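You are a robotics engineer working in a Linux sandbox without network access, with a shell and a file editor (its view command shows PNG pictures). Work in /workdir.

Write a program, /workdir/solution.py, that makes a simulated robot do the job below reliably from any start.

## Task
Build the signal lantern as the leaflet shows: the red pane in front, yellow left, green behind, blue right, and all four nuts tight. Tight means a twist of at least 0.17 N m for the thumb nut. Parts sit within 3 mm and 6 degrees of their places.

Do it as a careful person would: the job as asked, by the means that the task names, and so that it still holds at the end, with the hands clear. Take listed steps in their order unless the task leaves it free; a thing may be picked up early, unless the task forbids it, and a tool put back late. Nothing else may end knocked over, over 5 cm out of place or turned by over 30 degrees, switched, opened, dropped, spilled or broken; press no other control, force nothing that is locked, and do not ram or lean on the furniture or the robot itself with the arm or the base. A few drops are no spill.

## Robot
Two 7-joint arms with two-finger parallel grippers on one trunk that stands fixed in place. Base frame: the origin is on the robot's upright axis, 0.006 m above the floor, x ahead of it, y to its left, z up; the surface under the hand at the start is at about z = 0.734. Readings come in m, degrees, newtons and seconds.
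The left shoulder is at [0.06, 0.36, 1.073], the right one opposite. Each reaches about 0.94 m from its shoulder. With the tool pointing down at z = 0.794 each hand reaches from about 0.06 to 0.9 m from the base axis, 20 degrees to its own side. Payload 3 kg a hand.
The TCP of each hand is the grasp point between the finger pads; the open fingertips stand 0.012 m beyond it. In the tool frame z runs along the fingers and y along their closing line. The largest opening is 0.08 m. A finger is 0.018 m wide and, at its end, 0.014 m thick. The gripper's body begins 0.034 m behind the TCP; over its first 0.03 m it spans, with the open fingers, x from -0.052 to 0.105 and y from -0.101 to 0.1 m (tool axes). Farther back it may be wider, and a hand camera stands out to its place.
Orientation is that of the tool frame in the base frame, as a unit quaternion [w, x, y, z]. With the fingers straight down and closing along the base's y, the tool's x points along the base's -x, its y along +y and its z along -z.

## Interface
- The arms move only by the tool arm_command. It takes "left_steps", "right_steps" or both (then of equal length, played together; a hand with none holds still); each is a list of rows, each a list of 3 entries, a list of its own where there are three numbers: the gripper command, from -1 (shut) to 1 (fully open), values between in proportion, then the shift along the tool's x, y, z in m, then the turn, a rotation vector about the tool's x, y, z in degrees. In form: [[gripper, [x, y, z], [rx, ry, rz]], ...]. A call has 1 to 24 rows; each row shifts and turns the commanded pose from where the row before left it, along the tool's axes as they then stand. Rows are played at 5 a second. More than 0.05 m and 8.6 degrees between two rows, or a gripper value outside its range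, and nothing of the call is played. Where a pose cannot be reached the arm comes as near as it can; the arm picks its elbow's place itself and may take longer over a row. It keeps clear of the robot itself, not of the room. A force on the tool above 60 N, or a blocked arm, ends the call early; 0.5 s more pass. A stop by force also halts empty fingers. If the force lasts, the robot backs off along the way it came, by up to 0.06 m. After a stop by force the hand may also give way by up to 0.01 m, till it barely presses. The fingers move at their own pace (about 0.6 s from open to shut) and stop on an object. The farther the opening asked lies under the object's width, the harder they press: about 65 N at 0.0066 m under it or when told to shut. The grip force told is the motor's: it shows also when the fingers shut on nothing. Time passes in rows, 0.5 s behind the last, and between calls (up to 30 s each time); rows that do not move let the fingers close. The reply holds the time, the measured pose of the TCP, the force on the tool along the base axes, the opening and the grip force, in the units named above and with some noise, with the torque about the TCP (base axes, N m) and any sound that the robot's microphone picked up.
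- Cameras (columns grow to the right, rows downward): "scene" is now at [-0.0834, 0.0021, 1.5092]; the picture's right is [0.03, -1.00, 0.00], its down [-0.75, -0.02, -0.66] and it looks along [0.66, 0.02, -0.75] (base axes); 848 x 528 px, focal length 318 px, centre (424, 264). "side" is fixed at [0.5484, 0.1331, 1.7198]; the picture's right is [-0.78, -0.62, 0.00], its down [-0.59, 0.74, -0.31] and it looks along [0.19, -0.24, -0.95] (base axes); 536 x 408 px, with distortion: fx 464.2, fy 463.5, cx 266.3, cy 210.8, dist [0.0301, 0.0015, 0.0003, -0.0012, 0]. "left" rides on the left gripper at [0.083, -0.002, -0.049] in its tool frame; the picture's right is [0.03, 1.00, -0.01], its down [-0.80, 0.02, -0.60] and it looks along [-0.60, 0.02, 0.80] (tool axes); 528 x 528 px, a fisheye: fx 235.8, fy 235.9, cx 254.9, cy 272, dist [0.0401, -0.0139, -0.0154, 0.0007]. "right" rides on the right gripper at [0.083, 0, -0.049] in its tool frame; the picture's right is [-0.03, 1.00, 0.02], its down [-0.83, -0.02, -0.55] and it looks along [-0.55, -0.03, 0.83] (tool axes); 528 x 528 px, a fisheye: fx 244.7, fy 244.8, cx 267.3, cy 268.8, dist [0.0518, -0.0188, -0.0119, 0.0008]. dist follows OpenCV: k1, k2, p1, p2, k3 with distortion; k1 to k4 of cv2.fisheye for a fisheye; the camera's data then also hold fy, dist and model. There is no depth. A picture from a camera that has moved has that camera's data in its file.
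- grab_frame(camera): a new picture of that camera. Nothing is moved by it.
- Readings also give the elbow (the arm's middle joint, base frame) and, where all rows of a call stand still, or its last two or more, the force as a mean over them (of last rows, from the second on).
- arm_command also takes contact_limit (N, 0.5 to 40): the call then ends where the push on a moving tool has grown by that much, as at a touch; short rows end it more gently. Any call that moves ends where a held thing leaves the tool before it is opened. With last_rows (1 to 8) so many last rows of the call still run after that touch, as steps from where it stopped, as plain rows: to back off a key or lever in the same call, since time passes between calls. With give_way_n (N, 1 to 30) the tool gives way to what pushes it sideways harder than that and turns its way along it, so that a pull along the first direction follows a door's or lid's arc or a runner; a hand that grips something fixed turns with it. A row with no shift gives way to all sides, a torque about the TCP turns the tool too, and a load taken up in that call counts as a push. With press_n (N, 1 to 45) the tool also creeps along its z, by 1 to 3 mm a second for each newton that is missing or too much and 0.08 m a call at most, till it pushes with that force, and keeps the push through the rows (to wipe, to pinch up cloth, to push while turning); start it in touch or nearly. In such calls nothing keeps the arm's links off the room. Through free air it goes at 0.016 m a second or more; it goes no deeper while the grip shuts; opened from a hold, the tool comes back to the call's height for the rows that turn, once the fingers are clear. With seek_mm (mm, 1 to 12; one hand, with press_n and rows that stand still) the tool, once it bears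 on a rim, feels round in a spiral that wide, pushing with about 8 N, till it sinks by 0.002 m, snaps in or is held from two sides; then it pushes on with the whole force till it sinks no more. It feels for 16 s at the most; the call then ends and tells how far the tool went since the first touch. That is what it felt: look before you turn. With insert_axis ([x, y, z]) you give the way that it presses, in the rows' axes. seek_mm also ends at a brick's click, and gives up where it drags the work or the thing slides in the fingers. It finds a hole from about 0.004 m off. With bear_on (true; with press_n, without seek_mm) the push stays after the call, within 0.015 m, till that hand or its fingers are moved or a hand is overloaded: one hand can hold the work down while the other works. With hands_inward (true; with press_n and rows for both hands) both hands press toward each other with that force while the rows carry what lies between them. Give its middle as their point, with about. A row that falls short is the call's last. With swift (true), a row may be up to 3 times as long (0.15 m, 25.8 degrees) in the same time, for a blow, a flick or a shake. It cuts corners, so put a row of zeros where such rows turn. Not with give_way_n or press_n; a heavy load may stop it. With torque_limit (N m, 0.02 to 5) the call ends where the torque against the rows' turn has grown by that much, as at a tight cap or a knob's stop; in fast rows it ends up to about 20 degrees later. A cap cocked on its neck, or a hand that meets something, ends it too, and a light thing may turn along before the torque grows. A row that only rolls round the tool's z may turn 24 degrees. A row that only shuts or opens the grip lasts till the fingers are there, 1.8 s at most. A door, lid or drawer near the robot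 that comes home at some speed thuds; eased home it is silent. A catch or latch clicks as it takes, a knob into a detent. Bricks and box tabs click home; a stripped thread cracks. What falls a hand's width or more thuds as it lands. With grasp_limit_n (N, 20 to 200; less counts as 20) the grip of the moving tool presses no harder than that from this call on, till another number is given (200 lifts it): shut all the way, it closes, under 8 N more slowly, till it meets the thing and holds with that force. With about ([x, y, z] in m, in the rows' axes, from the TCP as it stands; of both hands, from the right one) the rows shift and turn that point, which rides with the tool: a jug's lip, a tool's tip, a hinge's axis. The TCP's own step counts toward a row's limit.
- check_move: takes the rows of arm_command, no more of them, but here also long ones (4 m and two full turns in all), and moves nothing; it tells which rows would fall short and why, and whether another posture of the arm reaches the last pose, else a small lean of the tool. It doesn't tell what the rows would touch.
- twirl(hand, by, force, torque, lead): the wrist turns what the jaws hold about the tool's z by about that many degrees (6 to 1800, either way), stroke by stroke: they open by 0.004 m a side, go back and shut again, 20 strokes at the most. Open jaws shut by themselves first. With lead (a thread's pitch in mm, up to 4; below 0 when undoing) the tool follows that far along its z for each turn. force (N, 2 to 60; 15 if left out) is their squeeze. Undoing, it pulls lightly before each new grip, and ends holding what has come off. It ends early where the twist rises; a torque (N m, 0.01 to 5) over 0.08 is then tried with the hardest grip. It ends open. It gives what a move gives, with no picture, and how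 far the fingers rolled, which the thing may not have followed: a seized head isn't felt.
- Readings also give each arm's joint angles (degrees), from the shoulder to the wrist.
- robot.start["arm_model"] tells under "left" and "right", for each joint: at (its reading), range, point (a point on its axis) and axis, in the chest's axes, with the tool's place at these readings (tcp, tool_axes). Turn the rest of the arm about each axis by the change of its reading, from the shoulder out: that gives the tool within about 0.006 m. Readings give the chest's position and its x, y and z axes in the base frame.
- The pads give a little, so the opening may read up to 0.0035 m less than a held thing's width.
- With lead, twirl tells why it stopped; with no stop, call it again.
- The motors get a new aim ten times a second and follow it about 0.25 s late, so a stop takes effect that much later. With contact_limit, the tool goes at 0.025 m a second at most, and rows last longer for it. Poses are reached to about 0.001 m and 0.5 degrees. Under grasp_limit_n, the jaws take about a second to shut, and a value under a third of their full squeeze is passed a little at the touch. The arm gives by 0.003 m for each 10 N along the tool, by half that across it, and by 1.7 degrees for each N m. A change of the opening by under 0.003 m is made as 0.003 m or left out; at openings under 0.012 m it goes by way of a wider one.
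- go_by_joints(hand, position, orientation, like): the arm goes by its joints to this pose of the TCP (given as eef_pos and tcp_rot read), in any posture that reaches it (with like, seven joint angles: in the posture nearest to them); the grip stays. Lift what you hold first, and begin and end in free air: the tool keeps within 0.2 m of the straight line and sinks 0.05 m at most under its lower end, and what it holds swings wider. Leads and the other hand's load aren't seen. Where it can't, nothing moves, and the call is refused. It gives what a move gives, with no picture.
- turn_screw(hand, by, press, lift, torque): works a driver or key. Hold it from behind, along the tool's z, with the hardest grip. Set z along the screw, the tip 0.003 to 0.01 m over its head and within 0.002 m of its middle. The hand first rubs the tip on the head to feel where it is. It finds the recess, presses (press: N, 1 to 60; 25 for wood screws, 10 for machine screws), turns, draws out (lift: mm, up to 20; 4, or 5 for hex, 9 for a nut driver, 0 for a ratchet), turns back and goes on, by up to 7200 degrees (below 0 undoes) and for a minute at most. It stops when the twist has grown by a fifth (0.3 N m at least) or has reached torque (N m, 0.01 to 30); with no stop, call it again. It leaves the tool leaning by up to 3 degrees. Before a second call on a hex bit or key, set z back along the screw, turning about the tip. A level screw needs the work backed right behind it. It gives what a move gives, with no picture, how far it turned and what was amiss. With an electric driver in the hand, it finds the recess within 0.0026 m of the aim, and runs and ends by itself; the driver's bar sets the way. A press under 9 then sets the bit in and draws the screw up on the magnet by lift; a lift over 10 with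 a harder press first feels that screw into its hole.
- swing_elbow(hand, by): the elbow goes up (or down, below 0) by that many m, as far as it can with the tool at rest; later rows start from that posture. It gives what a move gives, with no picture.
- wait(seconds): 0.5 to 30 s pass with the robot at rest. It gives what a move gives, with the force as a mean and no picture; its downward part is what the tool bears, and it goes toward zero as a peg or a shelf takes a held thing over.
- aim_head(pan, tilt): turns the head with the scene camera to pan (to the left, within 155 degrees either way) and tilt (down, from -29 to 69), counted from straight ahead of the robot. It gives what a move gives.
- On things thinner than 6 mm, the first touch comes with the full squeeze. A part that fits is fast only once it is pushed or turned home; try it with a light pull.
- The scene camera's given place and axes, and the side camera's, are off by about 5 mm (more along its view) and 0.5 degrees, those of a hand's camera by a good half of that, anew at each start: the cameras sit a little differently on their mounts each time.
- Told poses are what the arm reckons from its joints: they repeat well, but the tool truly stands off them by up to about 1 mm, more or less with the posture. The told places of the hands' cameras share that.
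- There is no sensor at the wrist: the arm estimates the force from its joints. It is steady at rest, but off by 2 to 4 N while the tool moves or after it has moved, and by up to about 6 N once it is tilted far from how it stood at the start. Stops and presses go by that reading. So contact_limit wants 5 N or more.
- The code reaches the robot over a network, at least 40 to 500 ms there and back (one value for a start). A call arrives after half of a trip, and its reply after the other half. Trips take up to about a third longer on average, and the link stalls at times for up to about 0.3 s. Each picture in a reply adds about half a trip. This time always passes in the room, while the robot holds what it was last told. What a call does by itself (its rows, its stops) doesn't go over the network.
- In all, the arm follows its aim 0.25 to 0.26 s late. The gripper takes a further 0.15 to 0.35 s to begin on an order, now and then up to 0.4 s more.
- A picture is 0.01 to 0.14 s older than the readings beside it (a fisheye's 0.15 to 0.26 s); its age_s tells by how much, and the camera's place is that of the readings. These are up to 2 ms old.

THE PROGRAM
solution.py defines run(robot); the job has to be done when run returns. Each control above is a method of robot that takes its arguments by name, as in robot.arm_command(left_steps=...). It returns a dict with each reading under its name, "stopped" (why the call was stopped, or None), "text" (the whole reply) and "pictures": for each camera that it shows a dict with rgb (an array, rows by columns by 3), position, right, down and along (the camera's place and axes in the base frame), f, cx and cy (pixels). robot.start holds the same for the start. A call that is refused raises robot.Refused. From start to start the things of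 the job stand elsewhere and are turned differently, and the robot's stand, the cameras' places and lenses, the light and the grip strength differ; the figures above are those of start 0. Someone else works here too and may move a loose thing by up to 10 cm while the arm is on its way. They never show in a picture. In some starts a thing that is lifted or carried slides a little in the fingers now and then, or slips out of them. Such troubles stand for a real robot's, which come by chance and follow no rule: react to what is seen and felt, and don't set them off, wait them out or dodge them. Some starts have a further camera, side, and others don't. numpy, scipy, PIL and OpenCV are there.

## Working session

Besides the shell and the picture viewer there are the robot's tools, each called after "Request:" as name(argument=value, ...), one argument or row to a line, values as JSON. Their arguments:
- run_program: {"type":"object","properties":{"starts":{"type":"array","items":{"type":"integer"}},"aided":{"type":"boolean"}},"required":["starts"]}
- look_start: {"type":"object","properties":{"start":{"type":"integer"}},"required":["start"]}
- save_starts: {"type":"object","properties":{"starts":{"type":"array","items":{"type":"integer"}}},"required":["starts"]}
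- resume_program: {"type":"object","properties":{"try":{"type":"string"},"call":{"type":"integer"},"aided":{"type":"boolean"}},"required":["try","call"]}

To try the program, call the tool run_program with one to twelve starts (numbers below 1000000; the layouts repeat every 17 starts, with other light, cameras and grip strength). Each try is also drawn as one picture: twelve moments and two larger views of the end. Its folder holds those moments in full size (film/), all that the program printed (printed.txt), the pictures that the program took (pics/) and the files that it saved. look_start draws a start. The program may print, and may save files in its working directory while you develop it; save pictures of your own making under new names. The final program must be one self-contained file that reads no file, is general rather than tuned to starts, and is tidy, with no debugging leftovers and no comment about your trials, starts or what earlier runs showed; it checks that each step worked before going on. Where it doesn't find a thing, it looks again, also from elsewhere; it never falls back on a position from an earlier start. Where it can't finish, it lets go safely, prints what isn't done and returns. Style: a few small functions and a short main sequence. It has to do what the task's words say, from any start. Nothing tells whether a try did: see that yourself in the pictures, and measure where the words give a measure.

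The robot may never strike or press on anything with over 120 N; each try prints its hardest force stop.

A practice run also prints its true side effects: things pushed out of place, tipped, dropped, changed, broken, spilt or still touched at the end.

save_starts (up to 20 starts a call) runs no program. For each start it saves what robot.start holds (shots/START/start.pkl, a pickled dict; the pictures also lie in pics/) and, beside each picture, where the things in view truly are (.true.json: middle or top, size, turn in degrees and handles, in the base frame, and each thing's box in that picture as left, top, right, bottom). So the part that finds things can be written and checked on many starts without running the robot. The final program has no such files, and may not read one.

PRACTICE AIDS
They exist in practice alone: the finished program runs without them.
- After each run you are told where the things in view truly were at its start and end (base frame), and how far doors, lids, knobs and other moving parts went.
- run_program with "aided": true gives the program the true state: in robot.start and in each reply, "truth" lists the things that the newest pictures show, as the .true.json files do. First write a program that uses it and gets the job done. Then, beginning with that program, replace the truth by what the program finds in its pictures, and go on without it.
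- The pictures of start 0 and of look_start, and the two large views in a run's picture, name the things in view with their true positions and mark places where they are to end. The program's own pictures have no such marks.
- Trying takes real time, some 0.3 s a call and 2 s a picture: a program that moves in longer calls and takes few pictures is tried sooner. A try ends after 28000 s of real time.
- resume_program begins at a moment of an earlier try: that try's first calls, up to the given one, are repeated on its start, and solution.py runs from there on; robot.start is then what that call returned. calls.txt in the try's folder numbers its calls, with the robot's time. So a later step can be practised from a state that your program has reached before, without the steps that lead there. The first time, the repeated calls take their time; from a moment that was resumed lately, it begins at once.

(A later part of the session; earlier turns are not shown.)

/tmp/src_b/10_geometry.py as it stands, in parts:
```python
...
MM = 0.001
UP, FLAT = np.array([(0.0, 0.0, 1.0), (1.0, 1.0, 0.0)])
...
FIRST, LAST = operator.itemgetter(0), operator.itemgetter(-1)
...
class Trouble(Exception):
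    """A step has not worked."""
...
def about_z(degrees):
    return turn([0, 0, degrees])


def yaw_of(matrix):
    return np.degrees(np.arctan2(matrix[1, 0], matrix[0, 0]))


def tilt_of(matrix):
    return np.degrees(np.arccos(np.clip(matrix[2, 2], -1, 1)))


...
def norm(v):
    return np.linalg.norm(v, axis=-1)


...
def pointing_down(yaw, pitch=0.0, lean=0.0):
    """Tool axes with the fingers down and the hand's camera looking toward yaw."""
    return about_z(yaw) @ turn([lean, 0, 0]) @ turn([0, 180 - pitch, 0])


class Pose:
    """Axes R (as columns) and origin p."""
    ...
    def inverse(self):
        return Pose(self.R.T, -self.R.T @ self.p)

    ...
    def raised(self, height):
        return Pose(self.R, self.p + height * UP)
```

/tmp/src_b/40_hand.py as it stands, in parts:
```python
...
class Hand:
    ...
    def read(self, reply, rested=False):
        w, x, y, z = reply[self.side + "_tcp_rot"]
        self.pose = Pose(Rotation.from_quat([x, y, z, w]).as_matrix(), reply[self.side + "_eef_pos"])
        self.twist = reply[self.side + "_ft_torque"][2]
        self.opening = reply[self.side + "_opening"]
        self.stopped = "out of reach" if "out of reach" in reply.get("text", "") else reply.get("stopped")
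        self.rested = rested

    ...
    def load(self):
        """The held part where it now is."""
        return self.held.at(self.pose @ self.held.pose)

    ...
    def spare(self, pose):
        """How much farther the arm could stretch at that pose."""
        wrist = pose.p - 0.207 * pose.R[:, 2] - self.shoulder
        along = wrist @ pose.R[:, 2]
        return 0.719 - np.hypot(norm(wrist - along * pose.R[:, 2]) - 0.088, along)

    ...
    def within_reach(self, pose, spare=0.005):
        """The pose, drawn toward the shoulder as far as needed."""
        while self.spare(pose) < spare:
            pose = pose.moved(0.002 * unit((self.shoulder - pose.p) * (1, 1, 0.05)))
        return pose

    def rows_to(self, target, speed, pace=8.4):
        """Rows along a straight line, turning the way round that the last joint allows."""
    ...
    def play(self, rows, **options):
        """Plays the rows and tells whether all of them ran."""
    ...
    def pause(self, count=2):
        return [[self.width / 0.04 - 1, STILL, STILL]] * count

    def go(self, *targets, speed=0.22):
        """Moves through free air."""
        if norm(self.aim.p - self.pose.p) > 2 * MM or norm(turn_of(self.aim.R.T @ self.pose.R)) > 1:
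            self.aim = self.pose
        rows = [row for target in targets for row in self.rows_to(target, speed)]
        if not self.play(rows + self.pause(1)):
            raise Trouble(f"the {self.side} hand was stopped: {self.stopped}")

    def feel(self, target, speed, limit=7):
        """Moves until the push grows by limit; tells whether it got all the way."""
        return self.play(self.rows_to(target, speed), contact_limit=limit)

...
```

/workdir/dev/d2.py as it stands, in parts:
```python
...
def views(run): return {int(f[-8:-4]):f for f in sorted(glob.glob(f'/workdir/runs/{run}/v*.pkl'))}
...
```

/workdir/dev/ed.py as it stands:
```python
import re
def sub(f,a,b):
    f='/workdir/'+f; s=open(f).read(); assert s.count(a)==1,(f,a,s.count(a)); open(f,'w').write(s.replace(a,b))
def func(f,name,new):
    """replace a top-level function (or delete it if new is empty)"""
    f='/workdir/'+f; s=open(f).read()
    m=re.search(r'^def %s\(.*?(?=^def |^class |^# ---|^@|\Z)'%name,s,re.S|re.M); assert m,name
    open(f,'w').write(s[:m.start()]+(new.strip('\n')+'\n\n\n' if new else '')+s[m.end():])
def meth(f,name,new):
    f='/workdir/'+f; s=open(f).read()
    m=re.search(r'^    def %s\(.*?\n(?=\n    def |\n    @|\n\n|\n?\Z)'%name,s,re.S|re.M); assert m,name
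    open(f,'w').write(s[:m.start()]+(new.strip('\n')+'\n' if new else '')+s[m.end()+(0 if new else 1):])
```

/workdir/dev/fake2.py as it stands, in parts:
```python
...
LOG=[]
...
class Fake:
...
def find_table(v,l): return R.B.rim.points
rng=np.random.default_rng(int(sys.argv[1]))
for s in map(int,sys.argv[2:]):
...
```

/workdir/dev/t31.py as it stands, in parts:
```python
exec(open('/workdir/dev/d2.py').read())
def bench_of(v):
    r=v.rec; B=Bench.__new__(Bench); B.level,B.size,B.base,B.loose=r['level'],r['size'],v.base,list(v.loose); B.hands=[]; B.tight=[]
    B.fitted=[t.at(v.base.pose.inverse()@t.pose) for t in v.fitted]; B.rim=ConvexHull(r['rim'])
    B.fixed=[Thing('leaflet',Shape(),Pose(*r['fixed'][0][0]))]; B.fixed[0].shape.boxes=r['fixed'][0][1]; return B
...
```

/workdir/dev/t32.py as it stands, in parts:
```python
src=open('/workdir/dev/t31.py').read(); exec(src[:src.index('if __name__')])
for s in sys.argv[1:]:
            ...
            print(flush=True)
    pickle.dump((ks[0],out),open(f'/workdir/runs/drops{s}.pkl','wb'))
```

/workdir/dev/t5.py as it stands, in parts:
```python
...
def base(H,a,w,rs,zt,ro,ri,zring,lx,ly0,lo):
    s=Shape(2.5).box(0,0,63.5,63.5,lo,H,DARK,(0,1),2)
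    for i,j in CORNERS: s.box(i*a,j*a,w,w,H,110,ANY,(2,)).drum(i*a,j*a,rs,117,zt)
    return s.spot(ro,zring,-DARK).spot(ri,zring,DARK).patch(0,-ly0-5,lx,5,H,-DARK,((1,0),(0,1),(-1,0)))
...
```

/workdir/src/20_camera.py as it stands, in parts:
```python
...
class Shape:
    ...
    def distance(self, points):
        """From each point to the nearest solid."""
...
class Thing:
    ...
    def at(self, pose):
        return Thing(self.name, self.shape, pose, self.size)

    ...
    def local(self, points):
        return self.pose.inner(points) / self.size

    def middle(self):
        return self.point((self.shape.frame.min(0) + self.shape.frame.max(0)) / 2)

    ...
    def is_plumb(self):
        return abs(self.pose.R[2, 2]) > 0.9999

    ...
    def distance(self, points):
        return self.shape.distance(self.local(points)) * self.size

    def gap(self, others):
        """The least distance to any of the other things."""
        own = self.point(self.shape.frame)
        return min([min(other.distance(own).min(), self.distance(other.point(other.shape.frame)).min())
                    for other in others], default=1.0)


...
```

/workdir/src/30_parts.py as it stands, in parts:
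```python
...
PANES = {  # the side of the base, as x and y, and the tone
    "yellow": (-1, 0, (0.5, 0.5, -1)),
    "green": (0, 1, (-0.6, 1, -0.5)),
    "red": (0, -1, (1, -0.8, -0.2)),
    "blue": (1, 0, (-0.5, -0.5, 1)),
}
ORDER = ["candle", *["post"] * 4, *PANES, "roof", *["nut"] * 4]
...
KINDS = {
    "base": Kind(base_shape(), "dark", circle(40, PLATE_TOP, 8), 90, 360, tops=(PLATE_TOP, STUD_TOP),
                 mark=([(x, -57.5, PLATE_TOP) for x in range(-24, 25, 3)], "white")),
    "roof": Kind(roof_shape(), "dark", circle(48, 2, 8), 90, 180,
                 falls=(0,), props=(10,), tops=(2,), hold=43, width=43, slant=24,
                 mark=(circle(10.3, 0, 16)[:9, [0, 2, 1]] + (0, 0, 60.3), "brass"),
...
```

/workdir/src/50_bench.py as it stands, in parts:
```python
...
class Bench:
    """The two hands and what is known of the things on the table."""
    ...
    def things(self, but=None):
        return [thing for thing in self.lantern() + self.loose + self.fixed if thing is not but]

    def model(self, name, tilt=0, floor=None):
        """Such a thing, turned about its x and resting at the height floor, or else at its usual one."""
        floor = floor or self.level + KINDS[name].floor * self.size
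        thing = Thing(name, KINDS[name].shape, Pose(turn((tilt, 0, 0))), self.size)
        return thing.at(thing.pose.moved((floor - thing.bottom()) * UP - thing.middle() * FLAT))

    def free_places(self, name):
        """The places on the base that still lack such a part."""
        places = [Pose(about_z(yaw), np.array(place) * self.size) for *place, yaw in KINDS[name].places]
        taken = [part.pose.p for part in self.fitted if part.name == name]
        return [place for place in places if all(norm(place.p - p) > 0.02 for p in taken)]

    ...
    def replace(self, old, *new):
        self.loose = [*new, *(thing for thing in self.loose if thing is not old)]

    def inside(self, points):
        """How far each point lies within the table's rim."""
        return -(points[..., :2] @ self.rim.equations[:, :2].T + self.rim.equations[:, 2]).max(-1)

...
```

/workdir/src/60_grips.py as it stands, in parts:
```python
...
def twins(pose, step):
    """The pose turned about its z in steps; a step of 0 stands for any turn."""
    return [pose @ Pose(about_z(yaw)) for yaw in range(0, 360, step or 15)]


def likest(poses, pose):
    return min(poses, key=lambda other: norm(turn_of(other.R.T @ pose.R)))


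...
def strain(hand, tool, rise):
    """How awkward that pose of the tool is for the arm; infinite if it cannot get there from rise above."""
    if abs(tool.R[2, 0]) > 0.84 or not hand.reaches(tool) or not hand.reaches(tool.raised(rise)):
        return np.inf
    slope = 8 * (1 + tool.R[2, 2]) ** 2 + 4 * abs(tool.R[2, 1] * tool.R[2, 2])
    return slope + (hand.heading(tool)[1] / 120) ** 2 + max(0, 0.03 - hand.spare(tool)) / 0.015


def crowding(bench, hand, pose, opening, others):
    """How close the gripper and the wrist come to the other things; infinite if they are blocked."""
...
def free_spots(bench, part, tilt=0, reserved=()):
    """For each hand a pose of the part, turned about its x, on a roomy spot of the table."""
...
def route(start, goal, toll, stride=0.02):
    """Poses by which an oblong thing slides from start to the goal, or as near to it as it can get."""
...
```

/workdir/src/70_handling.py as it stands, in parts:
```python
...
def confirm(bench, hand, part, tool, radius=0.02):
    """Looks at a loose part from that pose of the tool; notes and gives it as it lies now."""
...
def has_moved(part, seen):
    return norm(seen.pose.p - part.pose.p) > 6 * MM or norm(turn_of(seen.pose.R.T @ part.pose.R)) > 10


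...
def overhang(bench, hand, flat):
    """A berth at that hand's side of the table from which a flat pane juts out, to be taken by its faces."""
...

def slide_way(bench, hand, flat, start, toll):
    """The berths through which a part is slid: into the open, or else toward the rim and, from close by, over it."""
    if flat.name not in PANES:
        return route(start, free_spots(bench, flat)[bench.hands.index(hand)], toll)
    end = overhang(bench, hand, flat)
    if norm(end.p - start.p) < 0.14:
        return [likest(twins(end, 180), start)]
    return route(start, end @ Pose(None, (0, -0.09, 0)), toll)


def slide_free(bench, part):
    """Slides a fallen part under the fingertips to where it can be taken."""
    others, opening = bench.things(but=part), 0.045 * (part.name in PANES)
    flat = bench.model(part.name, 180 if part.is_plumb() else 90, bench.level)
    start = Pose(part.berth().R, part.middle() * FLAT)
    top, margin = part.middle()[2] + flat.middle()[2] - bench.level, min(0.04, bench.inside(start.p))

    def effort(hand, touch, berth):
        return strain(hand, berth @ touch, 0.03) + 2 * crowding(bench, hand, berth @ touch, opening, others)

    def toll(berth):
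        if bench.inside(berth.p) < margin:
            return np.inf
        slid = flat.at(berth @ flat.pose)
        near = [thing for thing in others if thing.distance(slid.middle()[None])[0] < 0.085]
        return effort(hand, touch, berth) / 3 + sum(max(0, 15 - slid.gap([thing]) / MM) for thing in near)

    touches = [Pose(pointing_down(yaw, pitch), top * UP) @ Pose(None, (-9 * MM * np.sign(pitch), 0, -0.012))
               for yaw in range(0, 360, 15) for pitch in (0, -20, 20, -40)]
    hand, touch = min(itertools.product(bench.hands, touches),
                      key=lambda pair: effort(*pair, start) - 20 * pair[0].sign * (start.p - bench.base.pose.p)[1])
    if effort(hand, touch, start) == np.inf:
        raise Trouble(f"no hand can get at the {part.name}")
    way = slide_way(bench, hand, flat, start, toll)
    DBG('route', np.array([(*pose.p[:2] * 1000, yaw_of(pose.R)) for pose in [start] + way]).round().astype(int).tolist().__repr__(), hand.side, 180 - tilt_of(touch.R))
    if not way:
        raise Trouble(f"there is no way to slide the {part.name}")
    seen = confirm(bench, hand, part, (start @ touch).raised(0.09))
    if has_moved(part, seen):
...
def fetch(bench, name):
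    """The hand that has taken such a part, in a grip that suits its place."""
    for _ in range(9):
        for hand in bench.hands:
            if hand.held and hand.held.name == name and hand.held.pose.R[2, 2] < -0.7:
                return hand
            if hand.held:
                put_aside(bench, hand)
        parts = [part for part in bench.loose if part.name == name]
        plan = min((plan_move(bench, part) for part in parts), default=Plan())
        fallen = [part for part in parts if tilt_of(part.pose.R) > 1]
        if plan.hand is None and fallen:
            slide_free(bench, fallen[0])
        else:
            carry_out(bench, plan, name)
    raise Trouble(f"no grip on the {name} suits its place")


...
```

```bash
cd /workdir && cat /tmp/f1 /tmp/f2 | sed -E 's/ +/ /g; s/\. /,/g'; cat dev/lay.py
```

```text
0 yellow 1/1 0.75 70s | z 1 tilt 88/90 [-1,-0,3.] 
0 green 1/1 0.85 8s | z 53 tilt 0/6 [ 4,-1,1.] 
0 red 1/1 0.85 12s | z 53 tilt 0/6 [-1,-0,1.] 
0 blue 1/1 0.94 16s | z 9 tilt 97/83 [-0,0,1.] 
1 yellow 1/1 0.95 17s | z 53 tilt 0/2 [ 1,-0,1.] 
1 green 1/1 0.99 18s | z 1 tilt 90/90 [ 0,-0,1.] 
1 red 1/1 0.91 13s | z 27 tilt 90/90 [-0,-1,0.] 
1 blue 1/1 0.98 14s | z 3 tilt 90/89 [-0,-1,-1.] 
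1 roof 1/1 0.94 25s | z 36 tilt 0/1 [-0,1,-0.] 
1 candle 1/1 0.93 38s | z 25 tilt 0/0 [-1,0,-0.] 
1 nut 3/3 0.85 74s | z 10 tilt 90/90 [-1,-0,1.] | z 10 tilt 90/90 [1,2,1.] | z 7 tilt 0/0 [-1,-1,0.] 
3 yellow 1/1 0.78 115s | z 13 tilt 103/77 [ 1,-0,-1.] 
3 green 1/1 0.8 52s | z 3 tilt 90/88 [ 1,-1,-1.] 
3 red 1/1 0.95 11s | z 16 tilt 71/108 [2,0,3.] 
3 blue 1/1 0.94 15s | z 4 tilt 95/87 [ 1,-2,0.] 
3 roof 1/1 0.98 18s | z 36 tilt 0/0 [ 1,-1,1.] 
3 candle 1/1 0.71 115s | z 26 tilt 90/70 [-3,0,-6.] 
3 nut 3/3 0.92 62s | z 7 tilt 0/0 [1,0,0.] | z 7 tilt 0/0 [ 0,-0,0.] | z 7 tilt 0/0 [2,0,0.] 
8 yellow 0/1 0.48 58s 
8 green 1/1 0.82 76s | z 18 tilt 74/107 [ 0,0,-0.] 
8 red 1/1 0.95 14s | z 15 tilt 93/87 [0,0,1.] 
8 blue 1/1 1.0 13s | z 3 tilt 90/88 [ 0,0,-1.] 
8 roof 1/1 0.95 20s | z 38 tilt 0/1 [ 1,1,-1.] 
8 candle 1/1 0.84 45s | z 27 tilt 0/0 [ 0,1,-1.] 
8 nut 3/3 0.95 30s | z 7 tilt 0/0 [-1,0,0.] | z 23 tilt 0/0 [-0,1,-1.] | z 7 tilt 0/0 [-0,2,0.] 
9 yellow 1/1 0.98 149s | z 68 tilt 12/10 [ 1,2,-1.] 
9 green 1/1 0.81 71s | z 10 tilt 91/90 [1,0,1.] 
9 red 1/1 1.0 6s | z 1 tilt 90/90 [0,0,0.] 
9 blue 1/1 0.98 11s | z 1 tilt 90/90 [0,0,0.] 
11 yellow 1/1 0.8 103s | z 40 tilt 37/37 [-0,-0,0.] 
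11 green 1/1 0.75 57s | z 26 tilt 70/90 [-10,6,-11.] 
11 red 1/1 0.91 17s | z 28 tilt 87/88 [-0,1,1.] 
11 blue 1/1 0.69 39s | z 63 tilt 0/16 [11,-4,-7.] 
11 roof 1/1 0.96 24s | z 35 tilt 0/0 [0,1,2.] 
11 candle 1/1 0.98 33s | z 41 tilt 0/0 [ 0,1,-0.] 
11 nut 3/3 0.94 39s | z 6 tilt 0/0 [-1,1,1.] | z 6 tilt 0/0 [-1,1,1.] | z 6 tilt 0/0 [-2,2,1.] 
15 yellow 1/1 0.94 106s | z 45 tilt 27/24 [-3,0,-1.] 
15 green 1/1 0.94 14s | z 26 tilt 92/90 [-0,-1,-2.] 
15 red 1/1 0.9 10s | z 3 tilt 93/91 [-0,-1,1.] 
15 blue 1/1 0.97 13s | z 1 tilt 90/90 [ 0,-0,0.] 
15 roof 1/1 0.99 20s | z 35 tilt 0/0 [ 1,-0,0.] 
15 candle 1/1 0.94 45s | z 18 tilt 90/90 [-0,0,0.] 
15 nut 3/3 0.91 59s | z 7 tilt 0/0 [-0,1,-1.] | z 7 tilt 0/0 [-0,1,-1.] | z 10 tilt 90/90 [4,3,1.] 
4 yellow 1/1 0.85 20s | z 23 tilt 96/85 [1,0,0.] 
4 green 1/1 0.94 10s | z 26 tilt 90/90 [0,1,1.] 
4 red 1/1 0.93 13s | z 2 tilt 90/90 [-0,1,-0.] 
4 blue 1/1 0.96 11s | z 3 tilt 90/90 [ 1,-0,-1.] 
4 roof 1/1 0.82 32s | z 163 tilt 0/0 [-0,-0,0.] 
4 candle 1/1 0.97 54s | z 19 tilt 90/90 [-0,-1,0.] 
4 nut 3/3 0.9 57s | z 7 tilt 0/0 [-1,-1,0.] | z 7 tilt 0/0 [-0,-2,0.] | z 7 tilt 0/0 [ 0,-1,0.] 
# bench of a layout from the truth
exec(open('/workdir/dev/d2.py').read())
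class Start:
    def __init__(s,st): s.start=st
ROOMS=pickle.load(open('/workdir/dev/rooms.pkl','rb'))
def layout(s,B=None):
    st=pickle.load(open(f'/workdir/shots/{s}/start.pkl','rb')); T=truth(s); b=[t for t in T if 'base' in t['name']][0]
    B=B or Bench(Start(st)); B.level,B.size=b['foot_top_z'][0],b['size'][0]/127
    def mk(n,t): m=B.model(n); return m.at(Pose(about_z(t['yaw']),(*t['centre'][:2],m.pose.p[2])))
    B.base=mk('base',b); B.rim=np.array([[-1,0,.3],[1,0,-1.0],[0,1,-.68],[0,-1,-.68]])
    B.loose=[mk(n,t) for n in KINDS if n!='base' for t in T if n in t['name'] and ('rack' in n)==('rack' in t['name'])]
    far=max(t.point(t.shape.frame)[:,0].max() for t in B.things())
    B.fixed=[Thing("leaflet",Shape().box(50,0,50,290,0,290),Pose(turn((0,15,0)),(max(far+.03,.86),0,B.level)))]
    if s%17 in ROOMS:
        P,boxes,B.rim=ROOMS[s%17]; sh=Shape(); sh.boxes=boxes; B.fixed=[Thing('leaflet',sh,Pose(*P))]
    g=grid((0.1,-.9),(1.1,.9),.003,0).reshape(-1,3)[:,:2]; B.rim=ConvexHull(g[(g@B.rim[:,:2].T+B.rim[:,2]).max(1)<0])
    return B
```

```bash
cd /workdir && cat > dev/fake3.py <<'E'
src=open('/workdir/dev/fake2.py').read(); exec(src[:src.index('rng=np.random')])
_K=DBG; src=open('/workdir/dev/t31.py').read(); exec(src[src.index('def bench_of'):src.index('CAND=[]')])
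def DBG(*a,level=1):
    if a[0]=='route':
        W=np.array(eval(a[1])); B=R.B; flat=B.model(NAME,90,B.level)
        hits={t.name for w in W[3:] for t in B.things() if t.name!=NAME and flat.at(Pose(about_z(w[2]),(w[0]/1e3,w[1]/1e3,0))@flat.pose).gap([t])<.001}
        LOG.append('route%d%s%.0f%s'%(len(W),a[2][0],a[3],hits or ''))
    else: _K(*a)
for s in map(int,sys.argv[1:]):
  k,drops=pickle.load(open(f'runs/drops{s}.pkl','rb')); V=views(f'025_start{s}'); first=max(j for j in V if j<k and len([1 for n,_ in pickle.load(open(V[j],'rb')).get('loose',[]) if n in PANES])==4)
  for NAME,Rm,p in drops:
    st=pickle.load(open(f'shots/{s}/start.pkl','rb')); R=Fake(st); B=R.B=Bench(R); H=B.hands; B.__dict__.update(bench_of(load(V[first])).__dict__); B.hands=H; LOG.clear(); t0=time.time(); R.checks=0
    before=set(ORDER[:ORDER.index(NAME)]); B.fitted=[B.model(n).at(q) for n in before for q in B.free_places(n)]
    B.loose=[t for t in B.loose if t.name not in before and t.name!=NAME]; part=B.model(NAME).at(Pose(Rm,p))
    if part.is_plumb() and part.gap(B.things())>.03: continue
    near=[t.name for t in B.things() if part.gap([t])<.01]; B.loose.append(part)
    try: fetch(B,NAME)
    except Trouble as t: LOG.append('TROUBLE '+str(t))
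    print(s,NAME,round(tilt_of(Rm)),'z%.0f'%((part.middle()[2]-B.level)*1e3),near,' '.join(dict.fromkeys(l for l in LOG if not l.startswith('NEAR') or ' 0/' in l or l.endswith('/0'))),'| %.0fs %dc'%(time.time()-t0,R.checks),flush=True)
E
(timeout 560 python3 dev/fake3.py 0 1 3 8 > /tmp/f1 2>&1 & timeout 560 python3 dev/fake3.py 9 11 15 4 > /tmp/f2 2>&1; wait); cat /tmp/f1 /tmp/f2 | sed "s/'//g"
```

```text
0 yellow 88 z4 [] route5r20 route4r20 route2r0 route1r0 TROUBLE there is no way to slide the yellow | 6s 116c
0 green 0 z54 [pane rack] gr/r | 0s 0c
0 red 0 z54 [pane rack] re/r | 0s 0c
0 blue 97 z10 [base, red] route45r20{pane rack} route2r0 (8.5) bl/r90 | 4s 69c
1 yellow 0 z54 [pane rack] ye/r | 0s 0c
1 green 90 z1 [] route10r0{roof, base, pane rack} route6r0{roof, base} route3r20 route43r20{roof} route2r0 (9.7) gr/r90 | 11s 51c
1 red 90 z27 [base, post, post, post, post, green, yellow] TROUBLE no hand can get at the red | 1s 0c
1 blue 90 z1 [base, roof] route47r20{roof} route2r0 (10.1) bl/r90L180 | 3s 24c
1 candle 0 z25 [post rack] ca/l | 1s 0c
1 nut 90 z11 [] nu/l2X SET2 nu/l48L18X SET24 nu/r | 12s 57c
1 nut 90 z11 [] nu/r48L18X SET24 nu/r | 6s 18c
3 yellow 103 z12 [base, post, post] TROUBLE no hand can get at the yellow | 1s 0c
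3 green 90 z1 [roof] route55r20 route2r0 (9.0) gr/r90L180 | 5s 53c
3 red 71 z18 [leaflet] route12r40{leaflet} TROUBLE no hand can get at the red | 2s 21c
3 blue 95 z4 [roof] route58r0 route2r0 (9.1) bl/r90L180 | 5s 53c
3 candle 90 z19 [base] ca/l50X SET40 ca/l | 1s 10c
8 green 74 z18 [pane rack] route44r0 route2r0 (8.1) gr/r90 | 3s 107c
8 red 93 z15 [pane rack] route29r0 route2r0 (8.1) re/r90L180 | 2s 107c
8 blue 90 z1 [roof] route34r0 route2r0 (8.2) bl/r90L180 | 2s 107c
8 nut 0 z22 [base, post, red] TROUBLE no nut is to be seen that a hand can get at | 5s 0c
9 yellow 12 z68 [base, post] TROUBLE no hand can get at the yellow | 1s 0c
9 green 91 z11 [base, post] route37r20{roof} route2r0 (8.0) gr/r90L180 | 3s 137c
9 red 90 z2 [] route19r0 route2r0 (8.1) re/r90L180 | 1s 137c
9 blue 90 z2 [base] route49r0 route2r0 (8.4) bl/r90 | 3s 137c
11 yellow 37 z40 [base, post, pane rack] TROUBLE no hand can get at the yellow | 1s 0c
11 green 70 z15 [red, pane rack] TROUBLE no hand can get at the green | 1s 0c
11 red 87 z28 [pane rack] route38r0{roof, pane rack} route2r0 (8.1) re/r90 | 4s 132c
11 blue 0 z56 [pane rack] bl/r | 0s 0c
11 candle 0 z40 [base] ca/l | 1s 0c
15 yellow 27 z44 [base, post, pane rack] TROUBLE no hand can get at the yellow | 1s 0c
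15 green 92 z24 [pane rack] TROUBLE no hand can get at the green | 1s 0c
15 red 93 z4 [roof] route25r20 route2r0 (9.5) re/r90 | 2s 66c
15 blue 90 z1 [] route29l20 route2l0 (8.5) bl/l90L180 | 2s 124c
15 candle 90 z19 [pane rack] route10r20 route2r20 route1r0 TROUBLE there is no way to slide the candle | 27s 0c
15 nut 90 z11 [post rack] route17l20 (6.1) nu/l48L18X SET24 nu/l | 10s 21c
4 yellow 96 z23 [base, post, post, pane rack] route1r0 TROUBLE there is no way to slide the yellow | 1s 29c
4 green 90 z26 [red, blue, pane rack] TROUBLE no hand can get at the green | 1s 0c
4 red 90 z1 [base] route61l0{nut, post rack} route2l0 (8.0) re/l90L180 | 8s 147c
4 blue 90 z1 [post rack] route55l20{post rack} route2l0 (8.4) bl/l90 | 4s 147c
4 roof 0 z163 [base] ro/l | 0s 0c
4 candle 90 z19 [] ca/l24L18X SET48 ca/l | 3s 5c
```

```bash
cd /workdir && cat > /tmp/e.py <<'E'
exec(open('/workdir/dev/ed.py').read())
T='src/70_handling.py'
func(T,'slide_way','''
def slide_way(bench, flat, start, others):
    """The berths through which a part is slid: into the open, or else toward the rim and, from close by, over it."""
    def toll(berth):
        slid = flat.at(berth @ flat.pose)
        over = Pose(pointing_down(0), slid.middle() + 0.07 * UP)
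        if bench.inside(berth.p) < min(0.04, bench.inside(start.p)):
            return np.inf
        rooms = {thing: thing.distance(over.p[None])[0] for thing in others}
        rubs = sum(max(0, 15 - slid.gap([thing]) / MM) for thing, room in rooms.items() if room < 0.11)
        return rubs + 60 * max(0, 0.06 - min(rooms.values())) + 100 * max(0, -bench.hands[side].spare(over))

    side = int(start.p[1] < bench.base.pose.p[1] + 0.05)
    if flat.name not in PANES:
        return route(start, free_spots(bench, flat)[side], toll)
    end = overhang(bench, bench.hands[side], flat)
    if norm(end.p - start.p) < 0.14:
        return [start, likest(twins(end, 180), start)]
    return route(start, end @ Pose(None, (0, -0.09, 0)), toll)


def touches(part, lift):
    """(opening, tool pose) for the ways to set the fingertips on a part whose top lies lift over its middle."""
    middle = part.local(part.middle())
    points = [(0, part.point((1.4 * x, 0, k * middle[2]))) for x in KINDS[part.name].sides for k in (1, 0.3, 1.7)]
    return [(opening, Pose(pointing_down(yaw, pitch), point + lift * UP) @ Pose(None, (-0.009 * np.sign(pitch), 0, -0.012)))
            for opening, point in [(0.045, part.middle())] * (part.name in PANES) + points[:1 if middle[2] < 30 else 9]
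            for yaw in range(0, 360, 15) for pitch in (0, -20, 20, -40, 40)]


def plan_slide(bench, part, way, lift):
    """The hand, its opening and the tool's poses that get the part farthest along the way.

    Shut fingers cannot steer a part, so they go a short stretch only.
    """
    def effort(hand, opening, tool):
        cost = strain(hand, tool, 0.03)
        return cost if cost == np.inf else cost + 2 * crowding(bench, hand, tool, opening, others)

    others, slides = bench.things(but=part), []
    options = [(hand, *touch) for hand in bench.hands for touch in touches(part, lift)]
    for hand, opening, touch in sorted(options, key=lambda option: effort(*option) - 400 * option[1])[:250]:
        tools = [berth @ way[0].inverse() @ touch for berth in way[:None if opening else 7]]
        efforts = list(itertools.takewhile(np.isfinite, (effort(hand, opening, tool) for tool in tools)))
        if len(efforts) > 1:
            slides.append((np.mean(efforts) - 3 * len(efforts) - 100 * opening, hand, opening, tools[:len(efforts)]))
    if not slides:
        raise Trouble(f"no hand can get at the {part.name}")
    return min(slides, key=FIRST)[1:]
''')
func(T,'slide_free','''
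def slide_free(bench, part):
    """Slides a fallen part under the fingertips toward where it can be taken."""
    flat = bench.model(part.name, round(tilt_of(part.pose.R)) if part.is_plumb() else 90, bench.level)
    way = slide_way(bench, flat, Pose(part.berth().R, part.middle() * FLAT), bench.things(but=part))
    hand, opening, tools = plan_slide(bench, part, way, flat.middle()[2] - bench.level)
    DBG('route', np.array([(*pose.p[:2] * 1000, yaw_of(pose.R)) for pose in way[:len(tools)]]).round().astype(int).tolist().__repr__(), hand.side, 180 - tilt_of(tools[0].R), opening, len(way))
    seen = confirm(bench, hand, part, tools[0].raised(0.09))
    if has_moved(part, seen):
        return
    hand.width = opening
    hand.go(hand.within_reach(tools[0].raised(0.07)))
    hand.feel(tools[0].raised(-5 * MM), 0.015, 6)
    rows = [row for tool in tools[:0:-2][::-1] for row in hand.rows_to(tool, 0.05, 4)]
    hand.play(hand.pause(3) + rows, press_n=10, insert_axis=(-tools[0].R[2]).tolist())
    berth = hand.pose @ tools[0].inverse() @ way[0]
    slid = flat.at(Pose(about_z(yaw_of(berth.R)), berth.p * FLAT) @ flat.pose)
    bench.replace(seen, slid)
    hand.go(hand.within_reach(hand.pose.raised(0.03)), speed=0.05)
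    confirm(bench, hand, slid, hand.pose.raised(0.06), 0.05)
''')
sub(T,"if tilt_of(part.pose.R) > 1]","if tilt_of(part.pose.R) > 1 or name == \"nut\"]")
sub(T,"    for _ in range(9):\n        for hand","    for _ in range(14):\n        for hand")
E
python3 /tmp/e.py; sed -i "s/LOG.append('route%d%s%.0f%s'%(len(W),a\[2\]\[0\],a\[3\],hits or ''))/LOG.append('R%d\/%d%s%.0f%s%s'%(len(W),a[5],a[2][0],a[3],'' if a[4] else 's',hits or ''))/" dev/fake3.py
(timeout 570 python3 dev/fake3.py 0 1 3 8 > /tmp/f1 2>&1 & timeout 570 python3 dev/fake3.py 9 11 15 4 > /tmp/f2 2>&1; wait); cat /tmp/f1 /tmp/f2 | sed "s/'//g" | grep -v -E " 0 z(54|56|25|40|163)"
```

```text
0 yellow 88 z4 [] R7/15l20s R6/8r0 R5/38r0s{pane rack} R33/33r0 R2/2r0 (8.4) ye/r90 | 25s 156c
0 blue 97 z10 [base, red] R7/14r0 R7/7r0{pane rack} R36/36r0 R2/2r0 (8.5) bl/r90 | 25s 127c
1 green 90 z1 [] R7/58r0 R7/51r20s R6/44r20s TROUBLE no hand can get at the green | 19s 36c
1 red 90 z27 [base, yellow, green, post, post, post, post] TROUBLE no hand can get at the red | 11s 9c
1 blue 90 z1 [base, roof] R7/46r20s{roof} R39/39r0 R2/2r0 (10.1) bl/r90L180 | 26s 33c
1 nut 90 z11 [] nu/l2X SET2 nu/l48L18X SET24 nu/r | 13s 57c
1 nut 90 z11 [] nu/r48L18X SET24 nu/r | 7s 18c
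3 yellow 103 z12 [base, post, post] R7/56r20s R12/49r0 R37/37r0 R2/2r0 (9.1) ye/r90L180 | 32s 95c
3 green 90 z1 [roof] R52/52r20 R2/2r0 (9.0) gr/r90L180 | 12s 53c
3 red 71 z18 [leaflet] R7/41r20s R7/34r0s R27/27r20 R2/2r0 (9.0) re/r90 | 8s 95c
3 blue 95 z4 [roof] R17/57r0 R40/40r0 R2/2r0 (9.1) bl/r90L180 | 25s 74c
3 candle 90 z19 [base] ca/l50X SET40 ca/l | 2s 10c
8 green 74 z18 [pane rack] R8/39r20 R31/31r0 R2/2r0 (8.1) gr/r90 | 22s 152c
8 red 93 z15 [pane rack] R28/28r20 R2/2r0 (8.1) re/r90L180 | 15s 107c
8 blue 90 z1 [roof] R33/33r0 R2/2r0 (8.2) bl/r90L180 | 13s 107c
8 nut 0 z22 [base, red, post] TROUBLE no hand can get at the nut | 7s 0c
9 yellow 12 z68 [base, post] R7/17l0s R6/10l20 R5/6r0{roof} R7/30r0s{roof} R23/23r0 R2/2r0 (8.4) ye/r90L180 | 62s 369c
9 green 91 z11 [base, post] R7/38r0s R31/31r0 R2/2r0 (8.0) gr/r90L180 | 27s 195c
9 red 90 z2 [] R18/18r0 R2/2r0 (8.1) re/r90L180 | 7s 137c
9 blue 90 z2 [base] R38/38r0 R2/2r0 (8.4) bl/r90L180 | 14s 137c
11 yellow 37 z40 [base, post, pane rack] R2/64l40s TROUBLE no hand can get at the yellow | 22s 116c
11 green 70 z15 [red, pane rack] R7/31r40s{pane rack} R24/24r0 R2/2r0 (8.0) gr/r90 | 16s 190c
11 red 87 z28 [pane rack] R11/55r20{pane rack} R3/44r0 R7/41r20s R34/34r0 R2/2r0 (8.1) re/r90 | 20s 306c
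15 yellow 27 z44 [base, post, pane rack] R7/38r20s{pane rack} R31/31r20 R2/2r0 (10.0) ye/r90L180 | 25s 91c
15 green 92 z24 [pane rack] R7/31r20s{pane rack} R24/24r0 R2/2r0 (9.5) gr/r90 | 21s 91c
15 red 93 z4 [roof] R24/24r20 R2/2r0 (9.5) re/r90 | 11s 66c
15 blue 90 z1 [] R8/8r40{roof} R4/8r40s{roof} R7/32r0s{roof} R25/25r0 R2/2r0 (9.9) bl/r90 | 46s 141c
15 candle 90 z19 [pane rack] R7/12r20s (7.2) ca/r6X SET6 ca/r40L18X SET32 ca/r | 26s 30c
15 nut 90 z11 [post rack] R7/16l20s (4.7) nu/l48L18X SET24 nu/l | 8s 26c
4 yellow 96 z23 [base, post, post, pane rack] R7/30r40s{pane rack} R23/23r0 R2/2r0 (8.4) ye/r90L180 | 22s 99c
4 green 90 z26 [red, blue, pane rack] R7/28r20s{pane rack} R21/21r0 R2/2r0 (8.0) gr/r90 | 14s 99c
4 red 90 z1 [base] R8/60r0 R7/52r20s R8/45r20 R37/37r20 R2/2r0 (8.0) re/r90 | 22s 157c
4 blue 90 z1 [post rack] R7/56l0s R7/49l20s R40/42l20 R2/2l0 (8.4) bl/l90L180 | 17s 275c
4 candle 90 z19 [] ca/l24L18X SET48 ca/l | 3s 5c
```

```bash
cd /workdir && ls src && wc -l src/*.py && cat mk.sh dev/final.py dev/fk.sh && grep -n "persist" src/*.py
```

```text
10_geometry.py
20_camera.py
30_parts.py
40_hand.py
50_bench.py
60_grips.py
70_handling.py
80_fitting.py
90_main.py
  106 src/10_geometry.py
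  315 src/20_camera.py
  251 src/30_parts.py
  158 src/40_hand.py
  158 src/50_bench.py
  172 src/60_grips.py
  286 src/70_handling.py
  214 src/80_fitting.py
   89 src/90_main.py
 1749 total
#!/bin/bash
# development build: sources plus logging
cd /workdir; cat src/[1-5]*.py dev/dbg.py src/[6-9]*.py $@ > solution.py; python3 -m py_compile solution.py && echo built
"""builds the finished file from src, without the logging"""
import ast,glob,re
text='\n\n\n'.join(open(f).read().strip('\n') for f in sorted(glob.glob('/workdir/src/*.py')))+'\n'
lines=text.split('\n'); drop=set()
for n in ast.walk(ast.parse(text)):
    if isinstance(n,ast.Expr) and isinstance(n.value,ast.Call) and getattr(n.value.func,'id','')=='DBG': drop|=set(range(n.lineno-1,n.end_lineno))
text='\n'.join(l for i,l in enumerate(lines) if i not in drop)
assert 'DBG' not in text and 'TRUTH' not in text
compile(text,'solution.py','exec'); open('/workdir/solution.py','w').write(text)
print(len(text.split('\n')),'lines; long:',[i+1 for i,l in enumerate(text.split('\n')) if len(l)>120])
#!/bin/bash
# fk.sh "list1" "list2"
cd /workdir; python3 dev/fake.py $1 > /tmp/f1 2>&1 & python3 dev/fake.py $2 > /tmp/f2 2>&1; wait; cat /tmp/f1 /tmp/f2 | grep -v '^The lantern' | sed -E 's/ T[lr]108//g; s/\| .*calls,//'
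src/90_main.py:39:def persist(bench, step, *arguments):
src/90_main.py:76:        persist(bench, lambda: bench.survey(next(attempts)))
src/90_main.py:77:        persist(bench, make_room, bench)
src/90_main.py:79:            persist(bench, build_up_to, bench, count)
```

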